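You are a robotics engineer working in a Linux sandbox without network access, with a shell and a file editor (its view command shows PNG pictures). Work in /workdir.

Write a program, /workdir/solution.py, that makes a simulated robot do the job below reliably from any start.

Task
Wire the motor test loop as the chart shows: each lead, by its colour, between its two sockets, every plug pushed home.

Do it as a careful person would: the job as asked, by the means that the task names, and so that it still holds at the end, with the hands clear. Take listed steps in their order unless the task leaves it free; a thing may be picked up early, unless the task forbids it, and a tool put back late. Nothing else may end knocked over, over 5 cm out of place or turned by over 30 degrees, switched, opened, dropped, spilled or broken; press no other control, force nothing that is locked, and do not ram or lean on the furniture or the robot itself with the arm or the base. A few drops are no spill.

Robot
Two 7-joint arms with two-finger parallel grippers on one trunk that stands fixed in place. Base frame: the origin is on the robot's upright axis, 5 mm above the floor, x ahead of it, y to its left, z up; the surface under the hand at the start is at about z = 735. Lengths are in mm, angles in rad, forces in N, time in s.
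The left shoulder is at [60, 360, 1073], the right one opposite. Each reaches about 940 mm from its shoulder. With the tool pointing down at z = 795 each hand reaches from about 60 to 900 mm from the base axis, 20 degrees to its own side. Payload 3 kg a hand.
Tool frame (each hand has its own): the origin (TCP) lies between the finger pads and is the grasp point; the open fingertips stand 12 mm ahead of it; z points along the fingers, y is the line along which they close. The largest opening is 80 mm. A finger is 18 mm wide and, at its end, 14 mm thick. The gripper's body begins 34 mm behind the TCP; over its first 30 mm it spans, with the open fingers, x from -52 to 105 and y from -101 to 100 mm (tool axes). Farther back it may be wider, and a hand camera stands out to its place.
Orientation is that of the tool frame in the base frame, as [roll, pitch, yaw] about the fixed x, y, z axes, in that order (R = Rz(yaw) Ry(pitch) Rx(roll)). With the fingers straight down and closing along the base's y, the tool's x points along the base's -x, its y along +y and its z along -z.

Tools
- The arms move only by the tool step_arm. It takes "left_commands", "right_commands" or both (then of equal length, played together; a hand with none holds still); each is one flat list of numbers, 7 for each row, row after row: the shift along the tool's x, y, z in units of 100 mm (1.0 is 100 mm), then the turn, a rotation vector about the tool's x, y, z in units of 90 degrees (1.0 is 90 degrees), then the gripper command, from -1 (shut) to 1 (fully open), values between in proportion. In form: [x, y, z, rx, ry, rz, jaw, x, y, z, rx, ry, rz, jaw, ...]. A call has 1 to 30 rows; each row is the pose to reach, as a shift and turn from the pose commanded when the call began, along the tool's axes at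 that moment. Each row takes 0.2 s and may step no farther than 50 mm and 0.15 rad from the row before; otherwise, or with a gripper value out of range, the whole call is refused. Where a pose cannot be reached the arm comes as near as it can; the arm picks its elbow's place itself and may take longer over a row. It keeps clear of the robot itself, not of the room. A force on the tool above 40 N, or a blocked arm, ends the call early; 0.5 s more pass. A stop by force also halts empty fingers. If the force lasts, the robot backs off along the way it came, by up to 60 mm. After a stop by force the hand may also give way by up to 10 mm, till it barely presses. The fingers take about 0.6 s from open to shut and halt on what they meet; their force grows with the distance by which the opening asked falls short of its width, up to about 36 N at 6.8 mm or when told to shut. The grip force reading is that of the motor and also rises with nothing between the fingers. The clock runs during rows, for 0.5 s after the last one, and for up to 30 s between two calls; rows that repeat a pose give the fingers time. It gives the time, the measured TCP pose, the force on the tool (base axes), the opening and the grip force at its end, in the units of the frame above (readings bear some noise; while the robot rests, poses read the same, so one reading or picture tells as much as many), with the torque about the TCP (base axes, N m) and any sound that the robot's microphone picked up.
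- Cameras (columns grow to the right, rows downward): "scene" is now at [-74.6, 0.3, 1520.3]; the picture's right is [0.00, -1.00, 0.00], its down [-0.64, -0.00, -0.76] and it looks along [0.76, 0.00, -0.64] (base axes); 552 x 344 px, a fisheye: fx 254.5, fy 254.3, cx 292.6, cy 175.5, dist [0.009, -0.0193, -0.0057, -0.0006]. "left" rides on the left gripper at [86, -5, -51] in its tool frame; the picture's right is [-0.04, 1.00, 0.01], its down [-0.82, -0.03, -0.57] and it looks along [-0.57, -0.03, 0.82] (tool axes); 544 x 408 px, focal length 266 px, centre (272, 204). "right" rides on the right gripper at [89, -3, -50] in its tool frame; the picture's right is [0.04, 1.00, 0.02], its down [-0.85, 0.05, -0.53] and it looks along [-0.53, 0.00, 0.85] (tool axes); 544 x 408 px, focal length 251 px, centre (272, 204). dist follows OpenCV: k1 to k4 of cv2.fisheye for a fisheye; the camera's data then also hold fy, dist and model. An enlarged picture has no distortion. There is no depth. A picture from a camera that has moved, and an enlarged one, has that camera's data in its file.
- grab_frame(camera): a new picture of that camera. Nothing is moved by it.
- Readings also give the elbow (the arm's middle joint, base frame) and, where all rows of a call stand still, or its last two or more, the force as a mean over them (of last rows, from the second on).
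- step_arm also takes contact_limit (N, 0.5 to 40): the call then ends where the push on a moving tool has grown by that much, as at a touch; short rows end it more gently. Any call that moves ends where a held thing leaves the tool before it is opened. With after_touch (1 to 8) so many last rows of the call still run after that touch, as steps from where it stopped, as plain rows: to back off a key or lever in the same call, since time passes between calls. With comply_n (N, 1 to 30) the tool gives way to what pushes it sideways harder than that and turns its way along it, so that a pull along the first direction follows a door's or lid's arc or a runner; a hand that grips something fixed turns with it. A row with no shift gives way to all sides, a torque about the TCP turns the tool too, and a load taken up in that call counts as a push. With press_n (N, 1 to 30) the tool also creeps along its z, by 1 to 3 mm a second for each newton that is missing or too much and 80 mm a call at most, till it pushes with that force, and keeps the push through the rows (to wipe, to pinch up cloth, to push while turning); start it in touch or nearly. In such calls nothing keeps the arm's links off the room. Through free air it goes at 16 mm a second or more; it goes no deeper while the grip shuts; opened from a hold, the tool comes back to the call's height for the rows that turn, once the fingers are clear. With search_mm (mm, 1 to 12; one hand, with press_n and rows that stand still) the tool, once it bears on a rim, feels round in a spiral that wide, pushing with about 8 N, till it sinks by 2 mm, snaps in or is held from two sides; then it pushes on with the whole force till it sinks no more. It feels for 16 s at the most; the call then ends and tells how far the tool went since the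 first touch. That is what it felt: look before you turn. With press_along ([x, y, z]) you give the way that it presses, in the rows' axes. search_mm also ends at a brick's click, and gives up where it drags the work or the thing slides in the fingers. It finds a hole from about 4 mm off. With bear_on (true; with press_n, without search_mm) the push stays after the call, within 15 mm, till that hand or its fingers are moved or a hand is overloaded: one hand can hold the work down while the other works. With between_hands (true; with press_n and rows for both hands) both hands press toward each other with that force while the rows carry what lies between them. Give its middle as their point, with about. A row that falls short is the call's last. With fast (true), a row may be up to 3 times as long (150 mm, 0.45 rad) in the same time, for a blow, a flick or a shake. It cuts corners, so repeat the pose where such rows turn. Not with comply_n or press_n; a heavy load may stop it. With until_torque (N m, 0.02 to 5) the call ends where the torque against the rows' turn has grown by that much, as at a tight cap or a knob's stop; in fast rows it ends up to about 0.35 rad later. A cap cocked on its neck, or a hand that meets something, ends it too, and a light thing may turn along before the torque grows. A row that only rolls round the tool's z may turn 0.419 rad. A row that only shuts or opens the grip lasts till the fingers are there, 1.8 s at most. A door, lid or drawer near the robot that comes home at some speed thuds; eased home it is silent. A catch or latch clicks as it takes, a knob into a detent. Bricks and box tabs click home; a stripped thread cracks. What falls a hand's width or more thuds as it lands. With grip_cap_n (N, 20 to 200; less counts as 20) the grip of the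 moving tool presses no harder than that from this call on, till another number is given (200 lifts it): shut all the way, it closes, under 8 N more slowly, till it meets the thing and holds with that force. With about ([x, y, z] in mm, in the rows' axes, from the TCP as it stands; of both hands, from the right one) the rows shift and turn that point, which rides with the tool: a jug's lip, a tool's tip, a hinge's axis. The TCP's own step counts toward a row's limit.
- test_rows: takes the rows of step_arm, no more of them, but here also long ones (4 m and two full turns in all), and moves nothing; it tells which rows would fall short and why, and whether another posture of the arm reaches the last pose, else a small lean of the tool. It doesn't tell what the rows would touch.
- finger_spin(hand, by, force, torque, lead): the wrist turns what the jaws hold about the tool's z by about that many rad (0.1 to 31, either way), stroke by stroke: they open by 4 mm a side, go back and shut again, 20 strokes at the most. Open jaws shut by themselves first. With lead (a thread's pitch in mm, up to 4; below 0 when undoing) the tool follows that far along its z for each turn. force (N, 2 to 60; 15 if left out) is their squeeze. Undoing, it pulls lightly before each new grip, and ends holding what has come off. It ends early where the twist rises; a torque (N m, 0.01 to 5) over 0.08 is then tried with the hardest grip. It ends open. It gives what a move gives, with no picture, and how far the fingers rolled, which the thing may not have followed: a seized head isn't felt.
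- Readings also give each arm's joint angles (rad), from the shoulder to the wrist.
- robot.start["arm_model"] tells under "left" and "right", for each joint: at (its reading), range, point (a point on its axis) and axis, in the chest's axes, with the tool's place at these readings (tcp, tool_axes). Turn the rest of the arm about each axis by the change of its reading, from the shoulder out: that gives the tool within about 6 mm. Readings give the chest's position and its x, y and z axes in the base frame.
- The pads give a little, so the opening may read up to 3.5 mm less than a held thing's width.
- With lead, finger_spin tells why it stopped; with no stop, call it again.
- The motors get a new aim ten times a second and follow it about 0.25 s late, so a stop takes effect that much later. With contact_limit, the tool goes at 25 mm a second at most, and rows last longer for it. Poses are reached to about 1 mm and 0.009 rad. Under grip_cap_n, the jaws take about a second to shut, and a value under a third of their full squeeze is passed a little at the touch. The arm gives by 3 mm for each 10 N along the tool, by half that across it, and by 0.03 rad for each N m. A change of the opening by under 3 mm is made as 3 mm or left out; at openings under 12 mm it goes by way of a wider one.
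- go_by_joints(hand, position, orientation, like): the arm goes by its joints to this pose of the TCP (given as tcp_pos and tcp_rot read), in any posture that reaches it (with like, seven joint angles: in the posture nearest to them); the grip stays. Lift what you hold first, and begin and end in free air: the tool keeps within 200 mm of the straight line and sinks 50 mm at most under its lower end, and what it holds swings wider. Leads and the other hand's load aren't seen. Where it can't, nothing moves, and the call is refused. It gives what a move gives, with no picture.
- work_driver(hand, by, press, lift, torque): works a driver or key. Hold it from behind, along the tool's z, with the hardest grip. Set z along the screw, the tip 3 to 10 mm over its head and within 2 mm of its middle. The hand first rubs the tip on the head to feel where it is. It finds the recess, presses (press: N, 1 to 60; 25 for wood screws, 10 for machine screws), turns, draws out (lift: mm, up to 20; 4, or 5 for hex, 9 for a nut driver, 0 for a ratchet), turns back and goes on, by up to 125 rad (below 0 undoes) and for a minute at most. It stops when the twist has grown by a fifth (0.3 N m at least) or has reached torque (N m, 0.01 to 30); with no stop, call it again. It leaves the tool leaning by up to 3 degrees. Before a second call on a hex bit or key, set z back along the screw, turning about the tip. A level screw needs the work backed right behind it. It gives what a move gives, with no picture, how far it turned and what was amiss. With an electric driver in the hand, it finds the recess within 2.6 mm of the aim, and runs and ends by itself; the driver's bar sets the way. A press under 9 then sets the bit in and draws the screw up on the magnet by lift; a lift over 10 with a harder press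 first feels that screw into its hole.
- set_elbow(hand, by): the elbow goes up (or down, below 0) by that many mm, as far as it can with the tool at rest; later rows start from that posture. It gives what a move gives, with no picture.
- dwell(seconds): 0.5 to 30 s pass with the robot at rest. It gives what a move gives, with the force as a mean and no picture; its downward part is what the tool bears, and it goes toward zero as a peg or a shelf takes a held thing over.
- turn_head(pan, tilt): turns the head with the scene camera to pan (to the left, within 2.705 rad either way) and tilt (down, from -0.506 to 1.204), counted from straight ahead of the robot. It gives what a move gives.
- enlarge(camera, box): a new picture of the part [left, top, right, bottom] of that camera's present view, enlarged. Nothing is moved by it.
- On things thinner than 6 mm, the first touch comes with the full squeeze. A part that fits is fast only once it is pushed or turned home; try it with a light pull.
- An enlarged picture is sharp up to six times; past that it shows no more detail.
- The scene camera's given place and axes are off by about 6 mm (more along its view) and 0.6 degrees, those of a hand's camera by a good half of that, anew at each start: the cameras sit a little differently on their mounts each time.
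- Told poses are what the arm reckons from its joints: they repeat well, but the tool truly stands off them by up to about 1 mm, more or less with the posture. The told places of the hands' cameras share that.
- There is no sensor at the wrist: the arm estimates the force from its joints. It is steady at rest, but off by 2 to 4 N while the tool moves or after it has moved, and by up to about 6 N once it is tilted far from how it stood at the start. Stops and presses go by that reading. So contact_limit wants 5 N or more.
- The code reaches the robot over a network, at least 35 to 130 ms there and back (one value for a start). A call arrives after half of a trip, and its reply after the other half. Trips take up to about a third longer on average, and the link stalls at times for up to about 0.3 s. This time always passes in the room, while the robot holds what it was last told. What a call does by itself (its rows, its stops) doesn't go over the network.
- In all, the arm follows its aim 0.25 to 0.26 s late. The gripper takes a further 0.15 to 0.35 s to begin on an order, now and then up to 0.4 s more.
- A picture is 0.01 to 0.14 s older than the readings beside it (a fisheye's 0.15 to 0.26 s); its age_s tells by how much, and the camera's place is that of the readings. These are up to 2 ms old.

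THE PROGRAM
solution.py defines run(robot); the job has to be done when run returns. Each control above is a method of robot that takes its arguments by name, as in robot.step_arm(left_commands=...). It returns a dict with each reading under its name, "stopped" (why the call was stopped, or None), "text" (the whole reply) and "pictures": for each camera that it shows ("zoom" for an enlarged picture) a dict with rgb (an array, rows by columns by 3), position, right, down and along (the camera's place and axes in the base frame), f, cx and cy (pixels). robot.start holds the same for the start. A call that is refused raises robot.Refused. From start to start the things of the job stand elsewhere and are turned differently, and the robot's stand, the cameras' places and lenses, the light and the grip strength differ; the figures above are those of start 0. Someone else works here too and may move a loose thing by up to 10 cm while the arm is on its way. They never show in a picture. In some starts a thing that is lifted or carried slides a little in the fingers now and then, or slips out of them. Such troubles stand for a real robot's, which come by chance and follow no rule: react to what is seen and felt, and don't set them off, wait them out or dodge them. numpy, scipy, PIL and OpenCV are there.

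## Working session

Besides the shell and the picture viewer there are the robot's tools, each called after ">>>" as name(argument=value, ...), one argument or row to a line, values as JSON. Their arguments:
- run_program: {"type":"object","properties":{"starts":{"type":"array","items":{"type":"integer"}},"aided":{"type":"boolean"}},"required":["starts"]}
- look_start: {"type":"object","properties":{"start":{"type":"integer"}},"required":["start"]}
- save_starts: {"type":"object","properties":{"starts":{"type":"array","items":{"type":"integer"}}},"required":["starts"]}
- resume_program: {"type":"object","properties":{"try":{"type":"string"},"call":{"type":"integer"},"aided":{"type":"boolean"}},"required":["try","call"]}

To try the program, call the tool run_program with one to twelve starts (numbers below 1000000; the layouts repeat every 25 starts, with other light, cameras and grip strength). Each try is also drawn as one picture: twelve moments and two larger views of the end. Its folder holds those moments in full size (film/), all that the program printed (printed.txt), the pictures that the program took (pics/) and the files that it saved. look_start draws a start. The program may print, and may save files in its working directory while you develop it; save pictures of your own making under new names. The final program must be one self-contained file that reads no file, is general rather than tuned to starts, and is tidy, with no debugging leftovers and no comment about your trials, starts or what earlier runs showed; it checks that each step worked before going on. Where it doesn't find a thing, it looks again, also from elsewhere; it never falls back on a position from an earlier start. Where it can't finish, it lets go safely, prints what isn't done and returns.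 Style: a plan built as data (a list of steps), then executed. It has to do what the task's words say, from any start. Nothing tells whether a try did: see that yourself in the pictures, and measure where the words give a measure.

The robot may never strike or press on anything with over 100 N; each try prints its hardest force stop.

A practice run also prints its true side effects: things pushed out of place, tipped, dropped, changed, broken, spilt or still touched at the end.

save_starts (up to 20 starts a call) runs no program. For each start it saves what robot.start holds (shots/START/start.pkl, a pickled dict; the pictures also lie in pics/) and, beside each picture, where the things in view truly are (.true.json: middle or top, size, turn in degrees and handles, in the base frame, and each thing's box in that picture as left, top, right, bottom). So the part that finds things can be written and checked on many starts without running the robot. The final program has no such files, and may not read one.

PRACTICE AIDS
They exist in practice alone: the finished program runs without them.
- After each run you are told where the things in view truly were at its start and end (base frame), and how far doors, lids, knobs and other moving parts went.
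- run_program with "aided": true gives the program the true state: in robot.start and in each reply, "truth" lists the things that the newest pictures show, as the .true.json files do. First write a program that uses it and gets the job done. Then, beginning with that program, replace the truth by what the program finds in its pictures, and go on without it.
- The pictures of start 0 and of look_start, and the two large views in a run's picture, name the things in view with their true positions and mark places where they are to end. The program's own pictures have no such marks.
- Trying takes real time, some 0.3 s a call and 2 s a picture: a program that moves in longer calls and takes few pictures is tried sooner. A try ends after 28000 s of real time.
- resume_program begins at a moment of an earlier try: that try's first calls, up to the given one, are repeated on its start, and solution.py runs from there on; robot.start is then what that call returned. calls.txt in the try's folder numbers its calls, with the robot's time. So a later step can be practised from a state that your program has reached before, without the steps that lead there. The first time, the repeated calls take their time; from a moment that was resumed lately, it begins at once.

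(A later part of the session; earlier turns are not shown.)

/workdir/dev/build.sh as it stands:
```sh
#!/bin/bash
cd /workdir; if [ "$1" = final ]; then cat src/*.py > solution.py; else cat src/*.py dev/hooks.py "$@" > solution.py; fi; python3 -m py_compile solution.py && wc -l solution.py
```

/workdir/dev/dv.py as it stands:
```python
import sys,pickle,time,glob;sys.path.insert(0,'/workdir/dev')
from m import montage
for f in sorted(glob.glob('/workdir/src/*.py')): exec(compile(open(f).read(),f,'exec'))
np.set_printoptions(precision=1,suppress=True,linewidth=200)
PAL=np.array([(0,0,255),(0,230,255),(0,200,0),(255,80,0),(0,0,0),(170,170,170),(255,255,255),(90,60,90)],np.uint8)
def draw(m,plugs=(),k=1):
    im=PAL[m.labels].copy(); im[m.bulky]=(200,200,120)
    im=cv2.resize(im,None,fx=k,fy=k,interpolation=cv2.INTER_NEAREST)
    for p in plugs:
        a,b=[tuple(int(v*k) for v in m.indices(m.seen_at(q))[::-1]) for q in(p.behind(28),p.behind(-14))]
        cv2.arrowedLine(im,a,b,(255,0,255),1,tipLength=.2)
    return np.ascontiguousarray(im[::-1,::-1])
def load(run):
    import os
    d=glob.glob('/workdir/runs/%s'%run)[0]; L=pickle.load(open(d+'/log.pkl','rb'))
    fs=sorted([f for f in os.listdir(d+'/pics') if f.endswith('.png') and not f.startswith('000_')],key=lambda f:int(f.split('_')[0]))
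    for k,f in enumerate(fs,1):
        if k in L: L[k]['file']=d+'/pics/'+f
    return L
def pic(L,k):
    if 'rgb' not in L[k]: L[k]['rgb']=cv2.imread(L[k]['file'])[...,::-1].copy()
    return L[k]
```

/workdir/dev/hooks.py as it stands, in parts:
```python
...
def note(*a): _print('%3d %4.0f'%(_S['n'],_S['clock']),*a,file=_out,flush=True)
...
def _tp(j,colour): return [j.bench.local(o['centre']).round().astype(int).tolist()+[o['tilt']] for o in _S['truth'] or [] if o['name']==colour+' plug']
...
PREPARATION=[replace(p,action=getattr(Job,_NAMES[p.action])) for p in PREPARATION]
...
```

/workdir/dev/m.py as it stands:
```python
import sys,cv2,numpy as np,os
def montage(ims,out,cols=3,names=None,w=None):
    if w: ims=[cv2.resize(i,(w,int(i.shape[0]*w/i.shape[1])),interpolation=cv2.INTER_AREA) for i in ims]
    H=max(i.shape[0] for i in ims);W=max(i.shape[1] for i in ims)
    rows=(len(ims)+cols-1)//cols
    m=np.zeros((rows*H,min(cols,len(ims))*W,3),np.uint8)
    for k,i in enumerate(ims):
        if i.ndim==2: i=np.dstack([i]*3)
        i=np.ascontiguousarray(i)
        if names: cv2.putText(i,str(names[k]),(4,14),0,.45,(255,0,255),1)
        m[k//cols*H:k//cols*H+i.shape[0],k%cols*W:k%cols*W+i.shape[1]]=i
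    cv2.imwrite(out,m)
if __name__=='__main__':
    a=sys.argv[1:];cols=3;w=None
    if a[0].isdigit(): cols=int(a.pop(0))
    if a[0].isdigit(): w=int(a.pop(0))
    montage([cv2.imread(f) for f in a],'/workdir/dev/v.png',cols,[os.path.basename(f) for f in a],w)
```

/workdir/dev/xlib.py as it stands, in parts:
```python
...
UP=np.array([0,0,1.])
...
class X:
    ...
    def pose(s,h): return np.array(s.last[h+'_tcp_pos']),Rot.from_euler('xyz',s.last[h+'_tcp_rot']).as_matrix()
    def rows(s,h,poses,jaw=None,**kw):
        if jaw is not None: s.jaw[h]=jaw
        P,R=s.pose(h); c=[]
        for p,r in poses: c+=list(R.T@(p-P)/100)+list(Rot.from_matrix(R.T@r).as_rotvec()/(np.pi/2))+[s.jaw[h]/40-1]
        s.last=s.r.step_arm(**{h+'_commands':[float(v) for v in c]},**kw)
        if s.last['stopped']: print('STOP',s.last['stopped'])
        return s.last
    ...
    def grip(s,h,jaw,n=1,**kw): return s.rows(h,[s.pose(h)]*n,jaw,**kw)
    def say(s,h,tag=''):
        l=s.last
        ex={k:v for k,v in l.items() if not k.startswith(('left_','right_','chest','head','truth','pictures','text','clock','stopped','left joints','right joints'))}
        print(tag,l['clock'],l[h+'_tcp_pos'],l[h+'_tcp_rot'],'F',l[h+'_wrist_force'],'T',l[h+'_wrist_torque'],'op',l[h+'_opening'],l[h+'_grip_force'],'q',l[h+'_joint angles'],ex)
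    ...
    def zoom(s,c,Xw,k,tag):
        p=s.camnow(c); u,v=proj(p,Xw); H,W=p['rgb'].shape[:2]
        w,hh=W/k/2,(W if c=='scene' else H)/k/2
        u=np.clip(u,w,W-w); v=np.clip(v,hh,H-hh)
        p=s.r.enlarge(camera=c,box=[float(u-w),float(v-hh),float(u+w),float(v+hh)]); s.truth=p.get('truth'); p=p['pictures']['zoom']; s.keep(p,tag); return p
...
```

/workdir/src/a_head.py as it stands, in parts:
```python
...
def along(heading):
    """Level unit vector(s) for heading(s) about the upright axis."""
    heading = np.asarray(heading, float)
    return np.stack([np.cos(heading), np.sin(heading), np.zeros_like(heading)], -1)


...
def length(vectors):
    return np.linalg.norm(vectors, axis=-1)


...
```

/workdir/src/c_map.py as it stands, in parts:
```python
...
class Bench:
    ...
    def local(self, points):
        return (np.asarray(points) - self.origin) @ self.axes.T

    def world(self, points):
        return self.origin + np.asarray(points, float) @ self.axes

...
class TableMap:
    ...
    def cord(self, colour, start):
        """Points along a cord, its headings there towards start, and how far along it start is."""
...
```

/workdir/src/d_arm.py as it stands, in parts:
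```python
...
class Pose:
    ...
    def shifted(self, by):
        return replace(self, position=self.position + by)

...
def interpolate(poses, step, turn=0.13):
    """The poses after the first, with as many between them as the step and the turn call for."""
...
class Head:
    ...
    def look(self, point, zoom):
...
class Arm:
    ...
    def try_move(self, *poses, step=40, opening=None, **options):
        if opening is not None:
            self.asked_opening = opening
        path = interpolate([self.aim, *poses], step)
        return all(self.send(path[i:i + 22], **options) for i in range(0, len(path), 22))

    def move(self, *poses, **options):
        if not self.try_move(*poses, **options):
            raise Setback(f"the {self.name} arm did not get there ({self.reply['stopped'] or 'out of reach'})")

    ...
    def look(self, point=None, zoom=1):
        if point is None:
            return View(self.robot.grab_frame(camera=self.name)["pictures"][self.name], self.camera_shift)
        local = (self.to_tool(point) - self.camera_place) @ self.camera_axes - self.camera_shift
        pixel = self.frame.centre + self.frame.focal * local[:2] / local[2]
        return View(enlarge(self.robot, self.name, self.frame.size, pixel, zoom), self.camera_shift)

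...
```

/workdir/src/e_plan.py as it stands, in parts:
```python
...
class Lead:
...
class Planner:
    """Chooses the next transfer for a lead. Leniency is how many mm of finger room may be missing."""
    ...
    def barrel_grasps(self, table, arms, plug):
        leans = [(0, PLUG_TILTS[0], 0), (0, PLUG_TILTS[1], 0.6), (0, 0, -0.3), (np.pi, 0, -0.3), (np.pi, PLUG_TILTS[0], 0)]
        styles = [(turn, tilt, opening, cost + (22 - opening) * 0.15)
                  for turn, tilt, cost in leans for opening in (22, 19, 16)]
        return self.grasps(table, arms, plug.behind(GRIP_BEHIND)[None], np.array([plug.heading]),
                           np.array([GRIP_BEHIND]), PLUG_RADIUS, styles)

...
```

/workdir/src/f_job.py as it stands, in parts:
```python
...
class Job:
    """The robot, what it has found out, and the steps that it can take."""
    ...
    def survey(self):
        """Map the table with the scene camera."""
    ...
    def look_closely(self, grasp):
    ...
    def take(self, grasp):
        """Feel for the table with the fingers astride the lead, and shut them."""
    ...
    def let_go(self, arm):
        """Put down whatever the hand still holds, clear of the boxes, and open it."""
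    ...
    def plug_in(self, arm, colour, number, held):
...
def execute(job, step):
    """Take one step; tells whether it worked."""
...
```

View /workdir/dev/v.png

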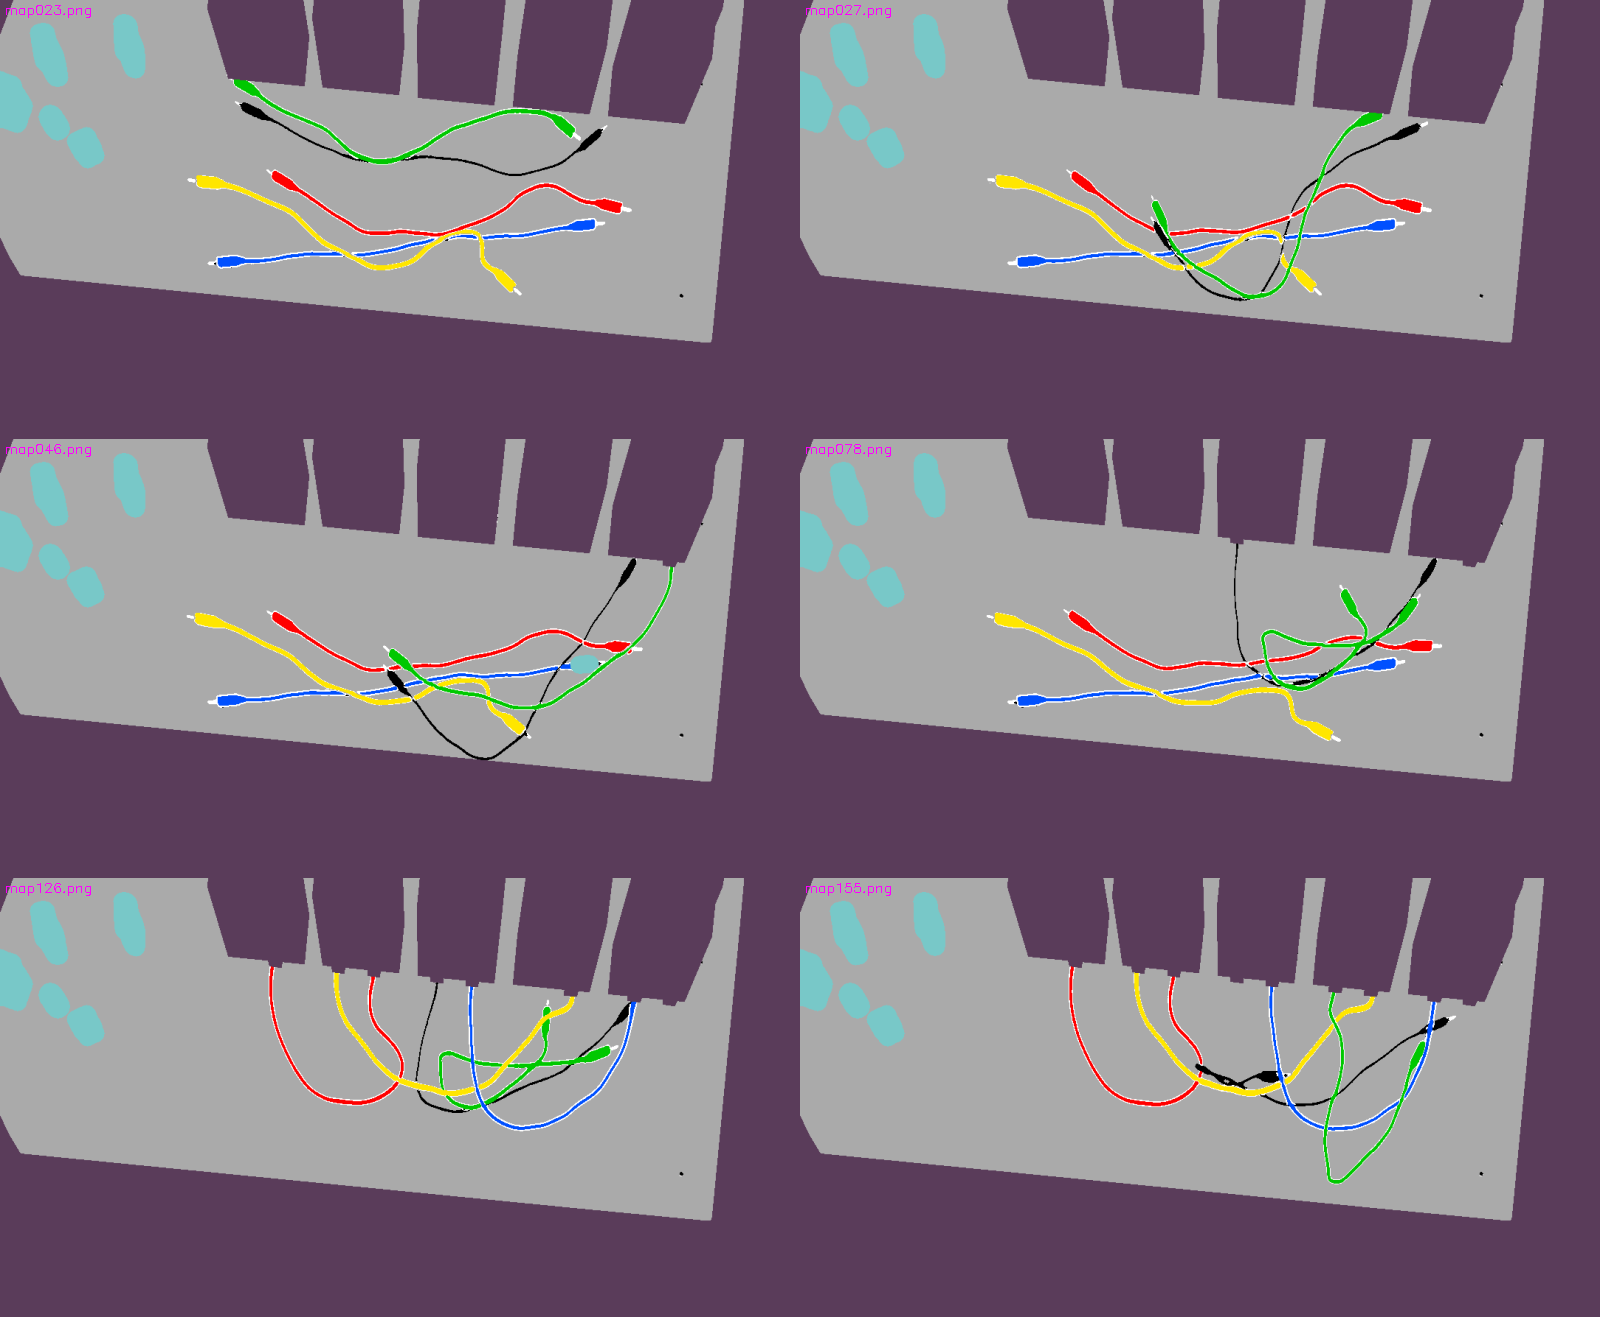

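```bash
cd /workdir && ls runs/013_start0/film runs/013_start1/film | tr '\n' ' '; sed -n 555,566p runs/013_start0/calls.txt; cat dev/xlib.py | head -60; python3 -c "import mujoco" ; nproc; free -g | head -2
```

```text
runs/013_start0/film: 00_0s.png 01_31s.png 02_56s.png 03_93s.png 04_129s.png 05_185s.png 06_232s.png 07_324s.png 08_446s.png 09_578s.png 10_648s.png 11_746s.png  runs/013_start1/film: 00_0s.png 01_29s.png 02_53s.png 03_91s.png 04_141s.png 05_181s.png 06_258s.png 07_323s.png 08_450s.png 09_622s.png 10_691s.png 11_768s.png 555 729.1 s step_arm
556 734.1 s step_arm
557 734.8 s step_arm
558 736.6 s step_arm
559 737.7 s step_arm
560 738.9 s step_arm
561 740.0 s step_arm
562 743.4 s step_arm
563 744.4 s go_by_joints
564 744.4 s enlarge
565 744.5 s enlarge
566 744.5 s enlarge
import numpy as np, pickle, time, cv2
from scipy.spatial.transform import Rotation as Rot
UP=np.array([0,0,1.])
def frame(psi,t,roll=0.):
    d=np.array([np.cos(psi),np.sin(psi),0.])
    z=np.sin(t)*d-np.cos(t)*UP; x=np.cos(t)*d+np.sin(t)*UP
    return Rot.from_rotvec(roll*d).as_matrix()@np.column_stack([x,np.cross(z,x),z])
def proj(p,X):
    v=np.asarray(X,float)-p['position']; a,b,c=v@p['right'],v@p['down'],v@p['along']
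    if p.get('model')=='fisheye':
        r=np.hypot(a,b); th=np.arctan2(r,c); k=p['dist']; td=th*(1+k[0]*th**2+k[1]*th**4+k[2]*th**6+k[3]*th**8)
        return np.stack([p['cx']+p['f']*td*a/r,p['cy']+p['fy']*td*b/r],-1)
    return np.stack([p['cx']+p['f']*a/c,p['cy']+p['f']*b/c],-1)
class X:
    def __init__(s,robot):
        s.r=robot; s.last=robot.start; s.psi={'left':np.pi,'right':-np.pi}; s.t={'left':0.,'right':0.}
        s.jaw={'left':80.,'right':80.}; s.log={}; s.mount={}; s.cam={}
        for h in('left','right'):
            if h in robot.start['pictures']:
                p=robot.start['pictures'][h]
            else: p=robot.grab_frame(camera=h)['pictures'][h]
            P,R=s.pose(h)
            s.mount[h]=(R.T@(p['position']-P),R.T@np.column_stack([p['right'],p['down'],p['along']])); s.cam[h]=p
    def pose(s,h): return np.array(s.last[h+'_tcp_pos']),Rot.from_euler('xyz',s.last[h+'_tcp_rot']).as_matrix()
    def rows(s,h,poses,jaw=None,**kw):
        if jaw is not None: s.jaw[h]=jaw
        P,R=s.pose(h); c=[]
        for p,r in poses: c+=list(R.T@(p-P)/100)+list(Rot.from_matrix(R.T@r).as_rotvec()/(np.pi/2))+[s.jaw[h]/40-1]
        s.last=s.r.step_arm(**{h+'_commands':[float(v) for v in c]},**kw)
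        if s.last['stopped']: print('STOP',s.last['stopped'])
        return s.last
    def go(s,h,p,psi=None,t=None,jaw=None,step=40,**kw):
        psi=s.psi[h] if psi is None else psi; t=s.t[h] if t is None else t
        P,R=s.pose(h); p=np.array(p,float)
        n=int(max(np.linalg.norm(p-P)/step,np.hypot(psi-s.psi[h],t-s.t[h])/0.12))+1
        poses=[(P+(p-P)*a,frame(s.psi[h]+(psi-s.psi[h])*a,s.t[h]+(t-s.t[h])*a)) for a in np.arange(1,n+1)/n]
        s.psi[h]=psi; s.t[h]=t
        for i in range(0,n,24):
            r=s.rows(h,poses[i:i+24],jaw,**kw)
            if r['stopped']: break
        P,R=s.pose(h)
        e=np.linalg.norm(P-p);a=Rot.from_matrix(R.T@frame(psi,t)).magnitude()
        if e>1.5 or a>0.015: print('short',h,p,P,round(a,3))
        return r
    def grip(s,h,jaw,n=1,**kw): return s.rows(h,[s.pose(h)]*n,jaw,**kw)
    def say(s,h,tag=''):
        l=s.last
        ex={k:v for k,v in l.items() if not k.startswith(('left_','right_','chest','head','truth','pictures','text','clock','stopped','left joints','right joints'))}
        print(tag,l['clock'],l[h+'_tcp_pos'],l[h+'_tcp_rot'],'F',l[h+'_wrist_force'],'T',l[h+'_wrist_torque'],'op',l[h+'_opening'],l[h+'_grip_force'],'q',l[h+'_joint angles'],ex)
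    def snap(s,c,tag):
        p=s.r.grab_frame(camera=c); s.truth=p.get('truth'); p=p['pictures'][c]; s.keep(p,tag); s.cam[c]=p; return p
    def keep(s,p,tag):
        s.log[tag]=dict(p,poses={h:s.pose(h) for h in('left','right')},truth=s.truth)
    def camnow(s,c):
        if c=='scene': return s.cam.get('scene') or s.r.start['pictures']['scene']
        P,R=s.pose(c); a,b=s.mount[c]; M=R@b
        return dict(s.cam[c],position=P+R@a,right=M[:,0],down=M[:,1],along=M[:,2])
    def zoom(s,c,Xw,k,tag):
        p=s.camnow(c); u,v=proj(p,Xw); H,W=p['rgb'].shape[:2]
        w,hh=W/k/2,(W if c=='scene' else H)/k/2
2
               total        used        free      shared  buff/cache   available
Mem:               3           0           3           0           0           3
```

```bash
cd /workdir && sed -n 60,80p dev/xlib.py; cat > dev/e20.py <<'E'
def run(robot):
    x=X(robot); h='right'; x.jaw[h]=0; x.truth=None
    P,R=x.pose(h)
    def z(tag):
        P,R=x.pose(h); x.zoom(h,P+R@np.array([0,0,5.]),1.8,tag); x.say(h,tag)
    z('held')
    x.grip(h,20); z('op20')
    x.rows(h,[(P+UP*a,R) for a in(8,16,25)]); z('up25')
    x.rows(h,[(P+UP*a,R) for a in(40,60)]); z('up60')
    x.grip(h,45); z('op45')
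    x.grip(h,80); z('op80')
E
cat dev/xlib.py dev/e20.py > solution.py
```

```text
        w,hh=W/k/2,(W if c=='scene' else H)/k/2
        u=np.clip(u,w,W-w); v=np.clip(v,hh,H-hh)
        p=s.r.enlarge(camera=c,box=[float(u-w),float(v-hh),float(u+w),float(v+hh)]); s.truth=p.get('truth'); p=p['pictures']['zoom']; s.keep(p,tag); return p
    def save(s): pickle.dump(s.log,open('log.pkl','wb'))
def run(robot):
    x=X(robot)
    try: exp(x,robot)
    finally: x.save()
```

>>> resume_program(
  try="013_start0",
  call=558,
)

```text
start 0: the program ran to its end; ended at 742 s after 13 calls; force stops 2, the hardest at 55 N; side effects: tl black lead is still touched; picture: runs/014_start0/film.png
truly, at the start (base frame, mm): red test lead middle [628.0, -26.0, 738.0]; red plug middle [672.0, 196.0, 741.0], turned -31.0 degrees; red plug middle [633.0, -252.0, 741.0], turned 165.0 degrees; yellow test lead middle [595.0, 81.0, 739.0]; yellow plug middle [668.0, 297.0, 741.0], turned -3.0 degrees; yellow plug middle [531.0, -109.0, 741.0], turned 136.0 degrees; green test lead middle [740.0, 32.0, 739.0]; green plug middle [799.0, 247.0, 741.0], turned 150.0 degrees; green plug middle [739.0, -190.0, 741.0], turned 137.0 degrees; blue test lead middle [584.0, 27.0, 738.0]; blue plug middle [560.0, 270.0, 741.0], turned 7.0 degrees; blue plug middle [608.0, -215.0, 741.0], turned 13.0 degrees; black test lead middle [706.0, 5.0, 738.0]; black plug middle [766.0, 237.0, 741.0], turned -15.0 degrees; black plug middle [727.0, -225.0, 741.0], turned -140.0 degrees; orange fuse link middle [705.0, 452.0, 749.0], turned -154.0 degrees
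truly, at the end (base frame, mm): red test lead middle [676.0, 118.0, 749.0]; red plug middle [798.0, 196.0, 768.0], turned 84.0 degrees; red plug middle [785.0, 67.0, 768.0], turned -95.0 degrees; yellow test lead middle [674.0, -24.0, 752.0]; yellow plug middle [789.0, 113.0, 768.0], turned -85.0 degrees; green test lead middle [603.0, -158.0, 749.0]; blue test lead middle [641.0, -154.0, 749.0]; black test lead middle [616.0, -62.0, 764.0]; black plug middle [646.0, -86.0, 743.0], turned 43.0 degrees; black plug middle [667.0, -35.0, 751.0], turned -102.0 degrees; orange fuse link middle [705.0, 452.0, 749.0], turned -154.0 degrees; black dimmer knob middle [746.0, 499.0, 744.0], turned -74.0 degrees; cream outlet module middle [765.0, 560.0, 754.0], turned -110.0 degrees
truly, parts that move: brown spares box lid flap turns from 90 (shut) to 0 (open) degrees: 0 at the start, 0 to 0 on the way, 0 at the end
2321, 1.03533, 0.30997], 'range': [[-2.86234, 2.86234], [-1.72788, 1.72788], [-2.86234, 2.86234], [0.10472, 3.03687], [-2.86234, 2.86234], [-0.57596, 3.12414], [-3.64774, 2.07694]], 'point': [[60.0, 360.0, 0.0], [60.0, 360.0, 0.0], [-4.4, 375.2, 309.0], [71.9, 349.2, 326.2], [425.5, 233.1, 200.7], [425.5, 233.1, 200.7], [509.1, 206.2, 93.5]], 'axis': [[0.0, 0.0, -1.0], [0.2297, 0.9733, 0.0], [0.2039, -0.0481, -0.9778], [0.3181, 0.9478, 0.0197], [-0.8178, 0.2639, 0.5115], [0.3069, 0.9517, -0.0002], [0.0014, -0.0002, 1.0]], 'slides': [False, False, False, False, False, False, False], 'tcp': [509.0, 206.2, -6.5], 'tool_axes': [[-1.0, 0.0021, 0.0014], [0.0021, 1.0, 0.0002], [-0.0014, 0.0002, -1.0]]}, 'right': {'at': [0.07278, -0.03927, 0.01763, 2.0382, 0.00244, 1.14197, 0.09198], 'range': [[-2.86234, 2.86234], [-1.72788, 1.72788], [-2.86234, 2.86234], [0.10472, 3.03687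], [-2.86234, 2.86234], [-0.57596, 3.12414], [-3.64774, 2.07694]], 'point': [[60.0, -360.0, 0.0], [60.0, -360.0, 0.0], [47.6, -360.9, 315.8], [129.7, -353.5, 319.0], [511.8, -318.9, 234.6], [511.8, -318.9, 234.6], [599.5, -310.9, 127.7]], 'axis': [[0.0, 0.0, 1.0], [-0.0727, 0.9974, 0.0], [-0.0392, -0.0029, 0.9992], [-0.0902, 0.9959, -0.0007], [0.906, 0.0818, -0.4152], [-0.0892, 0.996, 0.0015], [0.0006, 0.0015, -1.0]], 'slides': [False, False, False, False, False, False, False], 'tcp': [599.5, -310.7, 27.7], 'tool_axes': [[-1.0, 0.0026, -0.0006], [0.0026, 1.0, 0.0015], [0.0006, 0.0015, -1.0]]}}}
op20 737.7 [592.5, -26.5, 748.7] [3.14, 0.002, 0.164] F [-0.2, -0.1, -0.2] T [0.03, 0.08, -0.02] op 20.2 0.0 q [0.22, 0.799, 0.34, 1.841, -0.454, 0.578, -2.457] {'stops so far': '2, the hardest at 55 N'}
up25 738.9 [592.8, -26.7, 774.1] [3.14, 0.0, 0.164] F [0.2, 0.9, -1.1] T [-0.14, -0.01, -0.17] op 20.2 0.0 q [0.199, 0.745, 0.365, 1.864, -0.436, 0.611, -2.468] {'stops so far': '2, the hardest at 55 N'}
up60 739.9 [592.3, -26.1, 808.3] [3.14, 0.0, 0.164] F [-0.6, -0.1, -0.9] T [0.0, -0.08, -0.02] op 20.2 0.1 q [0.173, 0.674, 0.401, 1.888, -0.41, 0.661, -2.484] {'stops so far': '2, the hardest at 55 N'}
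op45 741.1 [592.4, -26.2, 808.4] [3.141, 0.0, 0.164] F [-0.8, 0.1, -0.8] T [-0.02, -0.1, -0.03] op 45.1 0.0 q [0.173, 0.674, 0.401, 1.888, -0.408, 0.661, -2.484] {'stops so far': '2, the hardest at 55 N'}
op80 742.3 [592.4, -26.2, 808.4] [3.141, 0.0, 0.164] F [-0.8, 0.1, -0.8] T [-0.04, -0.1, -0.02] op 79.9 0.0 q [0.173, 0.674, 0.401, 1.888, -0.408, 0.661, -2.484] {'stops so far': '2, the hardest at 55 N'}
```

```bash
cd /workdir && d=$(ls -d runs/* | tail -1); python3 dev/m.py 3 500 $d/pics/*zoom.png
```

```text
(no output)
```

View /workdir/dev/v.png

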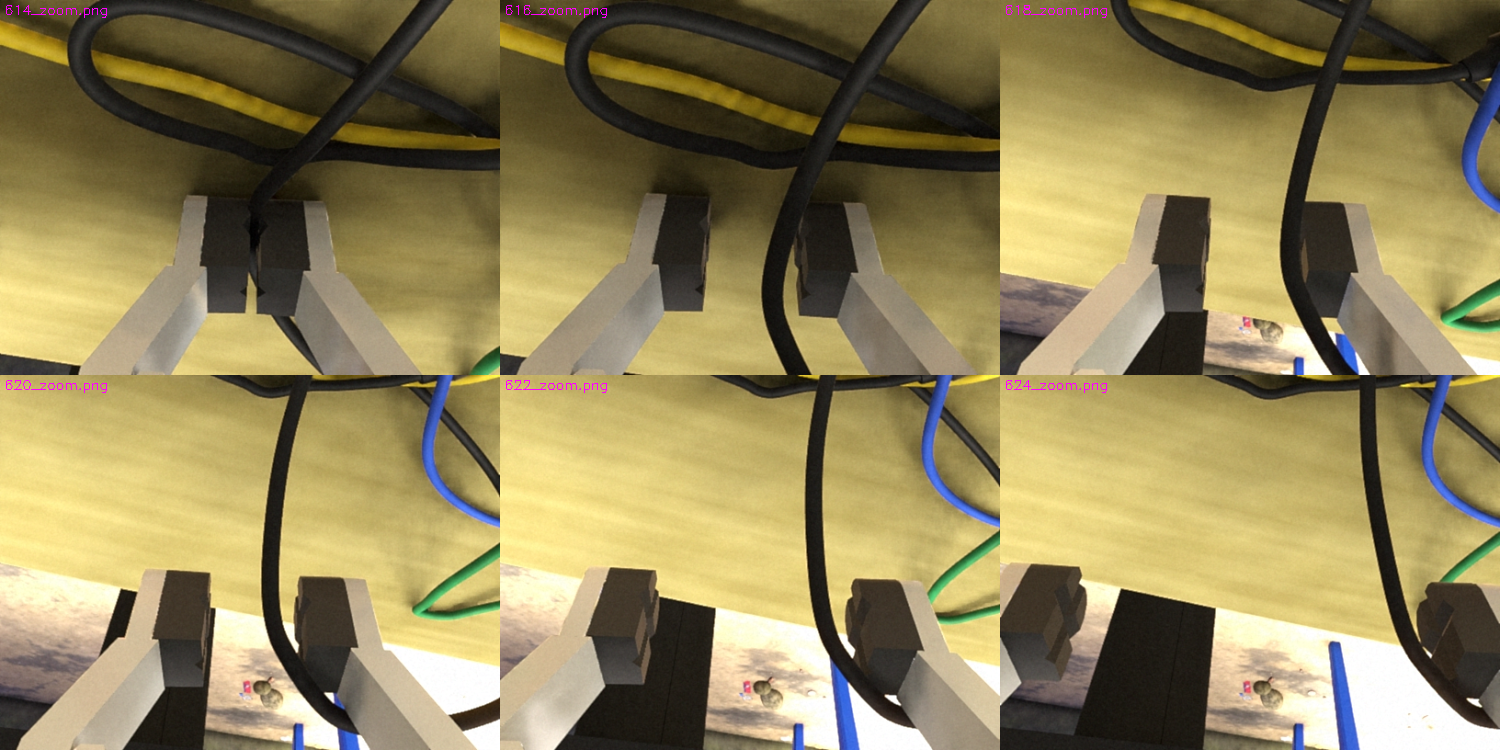

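```bash
cd /workdir && cat dev/t6.py; time python3 dev/t6.py 2>&1 | tail -3 | cut -c1-200
```

```text
exec(open('/workdir/dev/dv.py').read())
ims=[];im2=[]
for s in (4,7,9,12,15,17):
    L=pickle.load(open(f'runs/009_start{s}/log.pkl','rb'))
    T=L['full']['truth'];tz=np.mean([o['centre'][2] for o in T if 'plug' in o['name']])-5.5
    v=View(L['wide']);near=np.array([800,40,tz+33.5]);r=find_terminals(v,near,10,(112,150),0.365)
    b=Bench(v.on_plane(r,near))
    t0=time.time()
    C=b.world(grid([-400,70],[-450,560],[0]));V=[View(L[k]) for k in('t1','t0','t2')]
    b.outline=b.world(grid([-260,60],[-300,400],[3.5]))
    m=TableMap(b,V,C,1.0,3.5)
    b.outline=None
    m=TableMap(b,V,C,1.0,3.5);b.outline=m.table_outline();print(b.local(b.outline).min(0),b.local(b.outline).max(0))
    t0=time.time()
    m=TableMap(b,V,C,1.0,3.5);t1=time.time();P=[p for c in COLOURS for p in m.plugs(c)]
    print(s,round(t1-t0,2),round(time.time()-t1,2),[(p.colour[:3],round(float(p.score),2)) for p in P])
    ims.append(draw(m,P))
    for k in L:
        if k.startswith('p_'):
            _,h,c=k.split('_');sh=finger_shift(View(L['fin2_'+h]),*L['fin2_'+h]['poses'][h],40)
            v=View(L[k],sh);mid=v.on_plane(v.size/2,b.origin)
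            m=TableMap(b,[v],mid+grid([-90,90],[-90,90],[0]),0.5,5.5);P=m.plugs(c)
            o=''
            for p in P:
                e=min((p.behind(11)-o['centre'] for o in T if o['name']==c+' plug'),key=length)
                o+=' %.2f %.1f %.1f'%(p.score,e@along(p.heading),e@across(p.heading))
            print('   ',k,o,end='');im2.append(draw(m,P))
    print()
montage(ims,'dev/v.png',2,None,900);montage(im2,'dev/v2.png',9,None,210)
[-296.6 -376.9    3.5] [216.5 576.5   3.5]
17 0.23 0.13 [('red', 0.9), ('red', 0.81), ('yel', 0.86), ('yel', 0.86), ('gre', 0.92), ('gre', 0.75), ('blu', 0.87), ('blu', 0.82), ('bla', 0.91), ('bla', 0.88)]
    p_left_yellow  0.87 -3.1 -0.0    p_left_black  0.90 -2.9 -0.4    p_left_red  0.90 -2.3 0.8    p_right_yellow  0.88 -1.6 0.1    p_right_green  0.80 -1.3 -0.7
real	0m11.413s
user	0m11.038s
sys	0m0.616s
```

View /workdir/dev/v.png

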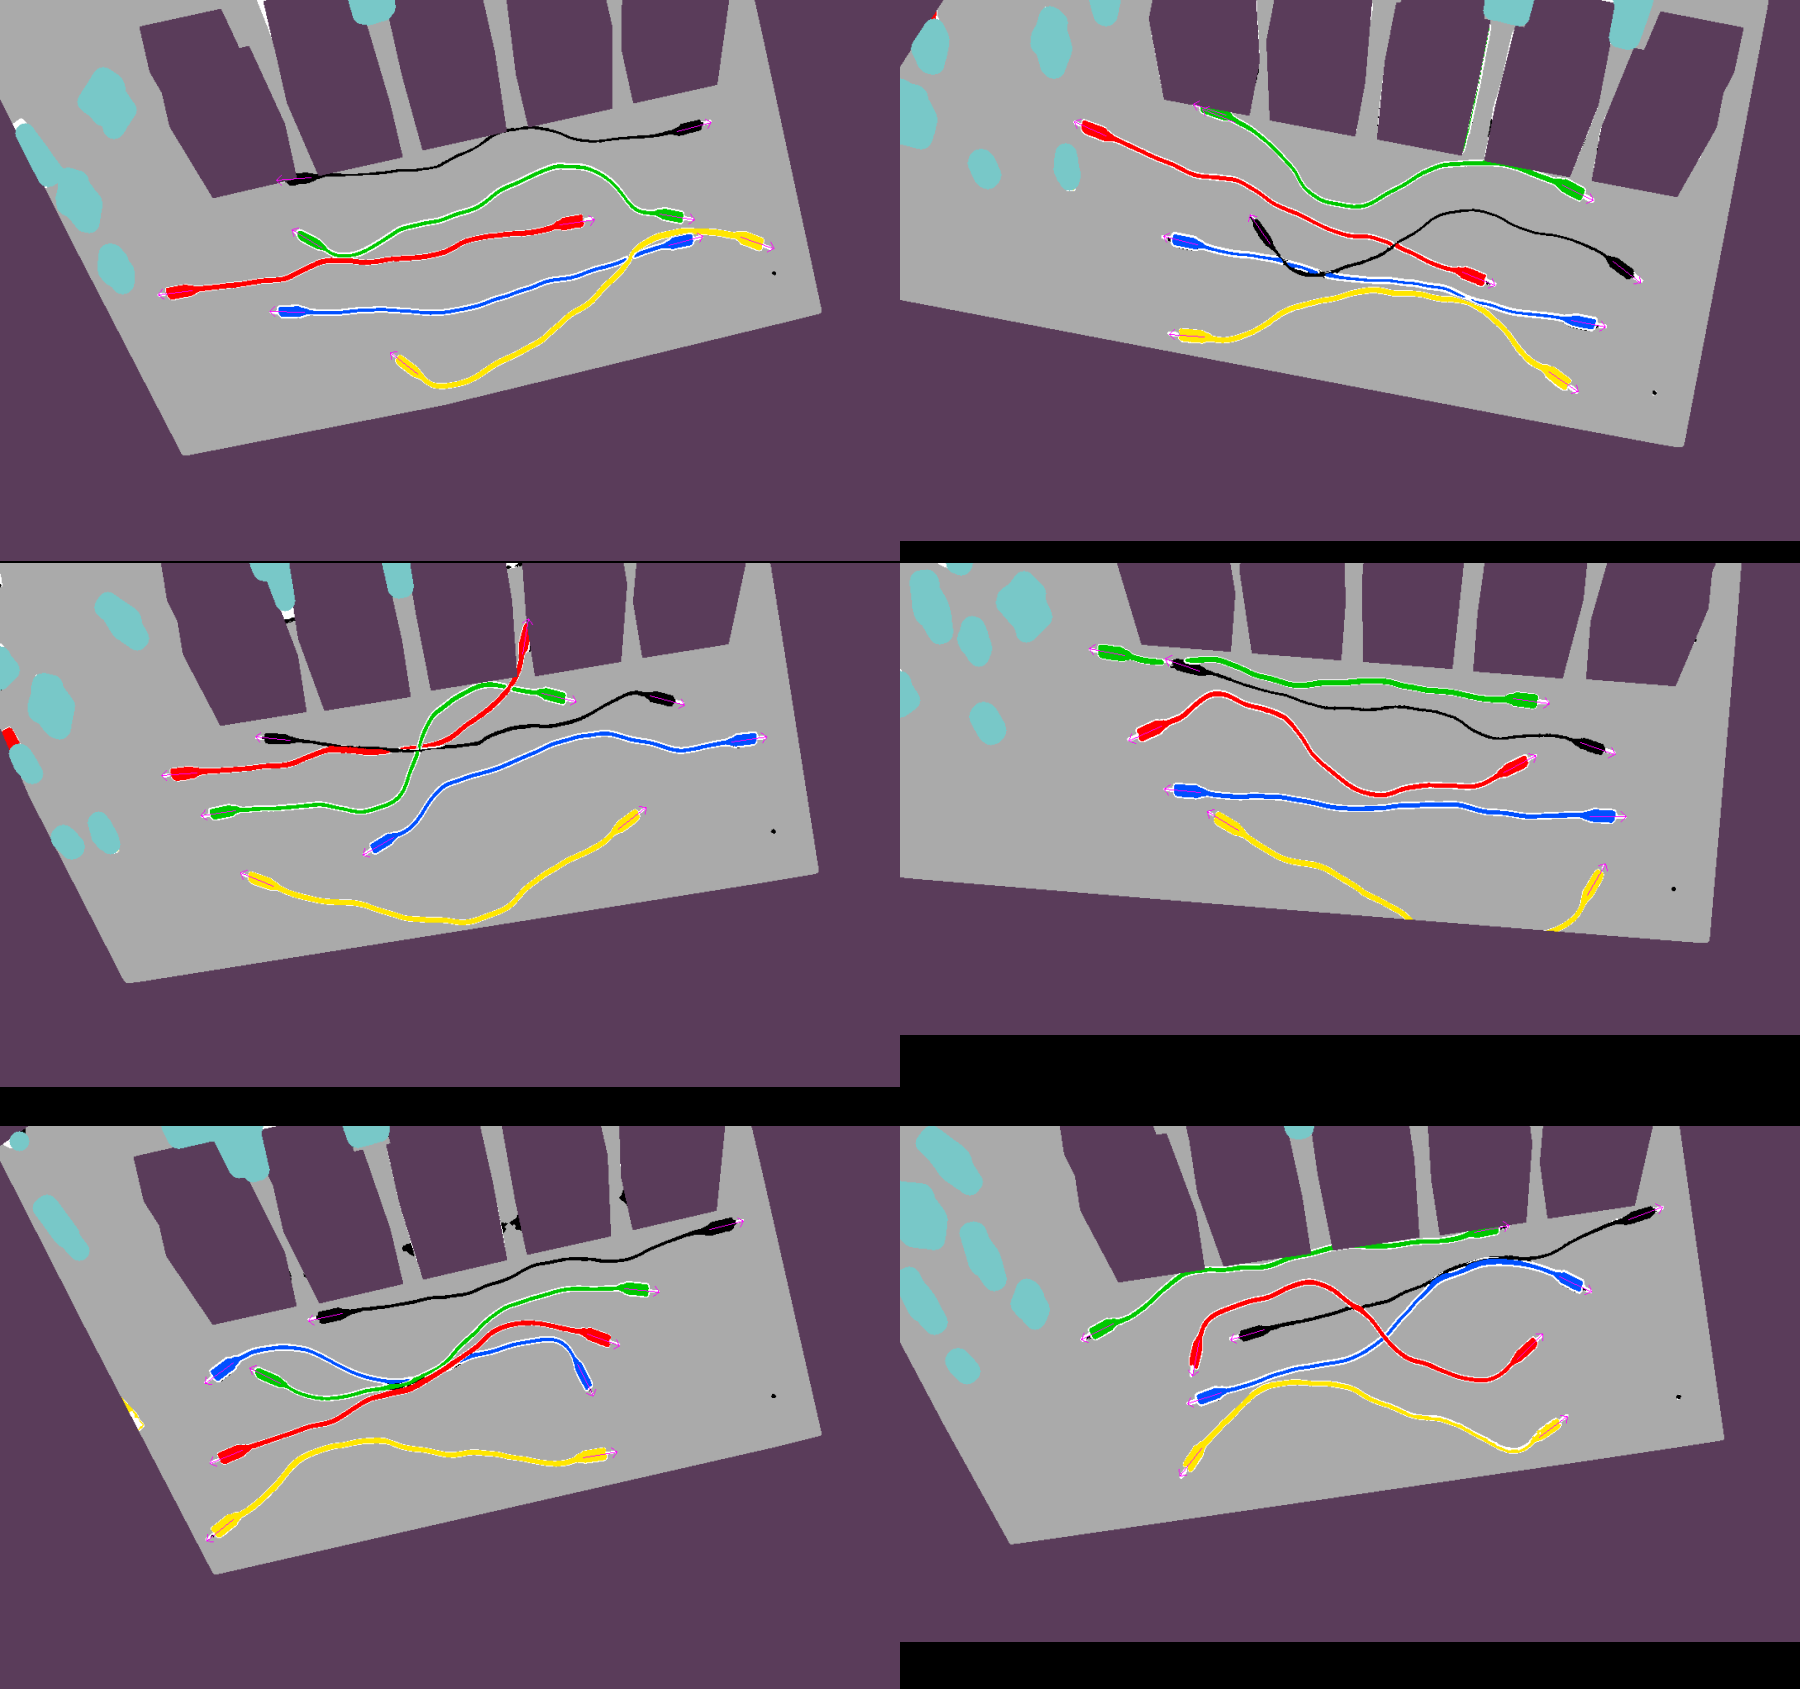

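```bash
cd /workdir && cat > dev/e21.py <<'E'
def _run(robot):
    job=Job(robot)
    for s in PREPARATION: execute(job,s)
    b=job.bench
    def tr(tag,arm,c):
        robot.grab_frame(camera='scene'); note(tag,b.local(arm.position).round(),arm.force,_tp(job,c))
    for colour,side,T,th,sock in (('blue',1,(-240,-290),-90,5),('red',0,(-100,236),0,3),('yellow',1,(-250,-250),-120,2)):
      try:
        arm=job.arms[side]
        sv=job.survey(); pl=Planner(b,sv,job.skyline,Lead(colour,[4 if side else 5],None,[]),0)
        plugs=sv.plugs(colour)[:2]
        note('len',[sv.cord(colour,p.front)[2].max() for p in plugs])
        p=sorted(plugs,key=lambda p:-arm.side*p.front[1])[0]
        g=[g for g in pl.barrel_grasps(sv,[arm],p) if g.can_plug]
        if not g: note('no grasp',colour); continue
        t=job.look_closely(g[0]); p=sorted(t.plugs(colour),key=lambda q:length(q.front-p.front))[0]
        g=[g for g in pl.barrel_grasps(t,[arm],p) if g.can_plug][0]
        held=job.take(g)
        u=np.clip(b.local(g.point)[1],-280,280); tilt=g.pose.tilt
        P=lambda x,y,z: Pose(b.world([x,y,z]),b.heading,tilt)
        path=interpolate([arm.aim,g.pose.shifted(50*UP),P(-90,u,480)],70,9)
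        for q in path:
            ok=arm.try_move(q,step=20,contact_limit=9); tr('lift %s'%ok,arm,colour)
        hang=b.world([-160,u,250]); job.head.look(hang,2.0)
        robot.dwell(seconds=1); tr('dwell',arm,colour)
        arm.move(P(T[0]+70,T[1],480),step=12); tr('over',arm,colour); robot.dwell(seconds=.6); tr('over',arm,colour)
        G=b.local(b.sockets[sock])[:2]+[-110,0]; A=np.array([T[0]+70,T[1]]); d=-along(np.radians(th))[:2]
        lam=min(np.arange(40,400,5),key=lambda l:abs(l+length(A+l*d-G)-380)); K=A+lam*d
        note('lam',lam,K,G)
        arm.move(P(*A,450),step=10)
        for q in interpolate([arm.aim,P(*K,450-lam),P(*G,65)],85):
            arm.move(q,step=14); tr('land',arm,colour)
        job.head.look(b.world([-150,T[1]*.7,0]),4)
        job.plug_in(arm,colour,sock,held)
      except Setback as e: note('setback',e); job.let_go(arm)
    job.survey()
E
dev/build.sh dev/e21.py
```

```text
1466 solution.py
```

>>> run_program(
  starts=[0,15],
  aided=true,
)

```text
start 0: the program crashed; ended at 204 s after 172 calls; force stops 0; side effects: none; picture: runs/015_start0/film.png
truly, at the start (base frame, mm): red test lead middle [628.0, -26.0, 738.0]; red plug middle [672.0, 196.0, 741.0], turned -31.0 degrees; red plug middle [633.0, -252.0, 741.0], turned 165.0 degrees; yellow test lead middle [595.0, 81.0, 739.0]; yellow plug middle [668.0, 297.0, 741.0], turned -3.0 degrees; yellow plug middle [531.0, -109.0, 741.0], turned 136.0 degrees; green test lead middle [740.0, 32.0, 739.0]; green plug middle [799.0, 247.0, 741.0], turned 150.0 degrees; green plug middle [739.0, -190.0, 741.0], turned 137.0 degrees; blue test lead middle [584.0, 27.0, 738.0]; blue plug middle [560.0, 270.0, 741.0], turned 7.0 degrees; blue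 plug middle [608.0, -215.0, 741.0], turned 13.0 degrees; black test lead middle [706.0, 5.0, 738.0]; black plug middle [766.0, 237.0, 741.0], turned -15.0 degrees; black plug middle [727.0, -225.0, 741.0], turned -140.0 degrees; orange fuse link middle [705.0, 452.0, 749.0], turned -154.0 degrees
truly, at the end (base frame, mm): red test lead middle [612.0, 110.0, 743.0]; red plug middle [670.0, 170.0, 741.0], turned -53.0 degrees; yellow test lead middle [608.0, 68.0, 738.0]; yellow plug middle [524.0, -122.0, 741.0], turned 125.0 degrees; green test lead middle [740.0, 32.0, 739.0]; green plug middle [739.0, -190.0, 741.0], turned 137.0 degrees; blue test lead middle [582.0, -83.0, 742.0]; blue plug middle [554.0, -253.0, 741.0], turned -143.0 degrees; blue plug middle [772.0, -63.0, 768.0], turned 83.0 degrees; black test lead middle [706.0, 5.0, 738.0]; black plug middle [727.0, -225.0, 741.0], turned -140.0 degrees; cream outlet module middle [765.0, 560.0, 754.0], turned -110.0 degrees
truly, parts that move: brown spares box lid flap turns from 90 (shut) to 0 (open) degrees: 0 at the start, 0 to 0 on the way, 0 at the end; brown spares box left lid wing turns from 90 (shut) to 0 (open) degrees: 0 at the start, 0 to 0 on the way, 0 at the end; brown spares box lid turns from 90 (shut) to 0 (open) degrees: 0 at the start, 0 to 0 on the way, 0 at the end; brown spares box right lid wing turns from 90 (shut) to 0 (open) degrees: 0 at the start, 0 to 0 on the way, 0 at the end
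Traceback (most recent call last):
  File "solution.py", line 1425, in run
    try: _run(_R(robot))
         ~~~~^^^^^^^^^^^
  File "solution.py", line 1447, in _run
    g=[g for g in pl.barrel_grasps(t,[arm],p) if g.can_plug][0]
      ~~~~~~~~~~~~~~~~~~~~~~~~~~~~~~~~~~~~~~~~~~~~~~~~~~~~~~^^^
IndexError: list index out of range

start 15: the program ran to its end; ended at 297 s after 223 calls; force stops 0; side effects: none; picture: runs/015_start15/film.png
truly, at the start (base frame, mm): red test lead middle [614.0, 283.0, 748.0]; red plug middle [516.0, 505.0, 750.0], turned -156.0 degrees; red plug middle [666.0, 60.0, 750.0], turned -18.0 degrees; yellow test lead middle [516.0, 301.0, 747.0]; yellow plug middle [429.0, 512.0, 750.0], turned 40.0 degrees; yellow plug middle [526.0, 62.0, 750.0], turned -170.0 degrees; green test lead middle [656.0, 238.0, 748.0]; green plug middle [611.0, 461.0, 750.0], turned 158.0 degrees; green plug middle [725.0, 15.0, 750.0], turned -5.0 degrees; blue test lead middle [638.0, 290.0, 748.0]; blue plug middle [616.0, 516.0, 750.0], turned -143.0 degrees; blue plug middle [617.0, 79.0, 750.0], turned -61.0 degrees; black test lead middle [744.0, 151.0, 747.0]; black plug middle [686.0, 389.0, 750.0], turned -168.0 degrees; black plug middle [805.0, -85.0, 750.0], turned 18.0 degrees; orange fuse link middle [558.0, 623.0, 757.0], turned -47.0 degrees
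truly, at the end (base frame, mm): red test lead middle [548.0, 296.0, 752.0]; red plug middle [584.0, 386.0, 751.0], turned 101.0 degrees; yellow test lead middle [488.0, 173.0, 746.0]; yellow plug middle [595.0, 309.0, 751.0], turned -76.0 degrees; green test lead middle [659.0, 240.0, 748.0]; green plug middle [608.0, 468.0, 750.0], turned 154.0 degrees; green plug middle [725.0, 15.0, 750.0], turned -4.0 degrees; blue test lead middle [636.0, 291.0, 748.0]; blue plug middle [616.0, 524.0, 750.0], turned -146.0 degrees; black test lead middle [744.0, 151.0, 747.0]; black plug middle [686.0, 389.0, 750.0], turned -168.0 degrees; black plug middle [805.0, -85.0, 750.0], turned 18.0 degrees; orange fuse link middle [558.0, 623.0, 757.0], turned -47.0 degrees; brown spares box left lid wing middle [730.0, -477.0, 746.0], turned to 0.0 degrees (shut 90.0, open 0.0); black dimmer knob middle [596.0, 677.0, 753.0], turned -99.0 degrees; brown spares box left back ear middle [744.0, -576.0, 746.0], turned to 0.0 degrees (shut 90.0, open 0.0)
truly, parts that move: brown spares box left lid wing turns from 90 (shut) to 0 (open) degrees: 0 at the start, 0 to 0 on the way, 0 at the end; brown spares box left back ear turns from 90 (shut) to 0 (open) degrees: 0 at the start, 0 to 0 on the way, 0 at the end; brown spares box lid flap turns from 90 (shut) to 0 (open) degrees: 0 at the start, 0 to 0 on the way, 0 at the end; brown spares box lid turns from 90 (shut) to 0 (open) degrees: 0 at the start, 0 to 0 on the way, 0 at the end; brown spares box right lid wing turns from 90 (shut) to 0 (open) degrees: 0 at the start, 0 to 0 on the way, 0 at the end
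```

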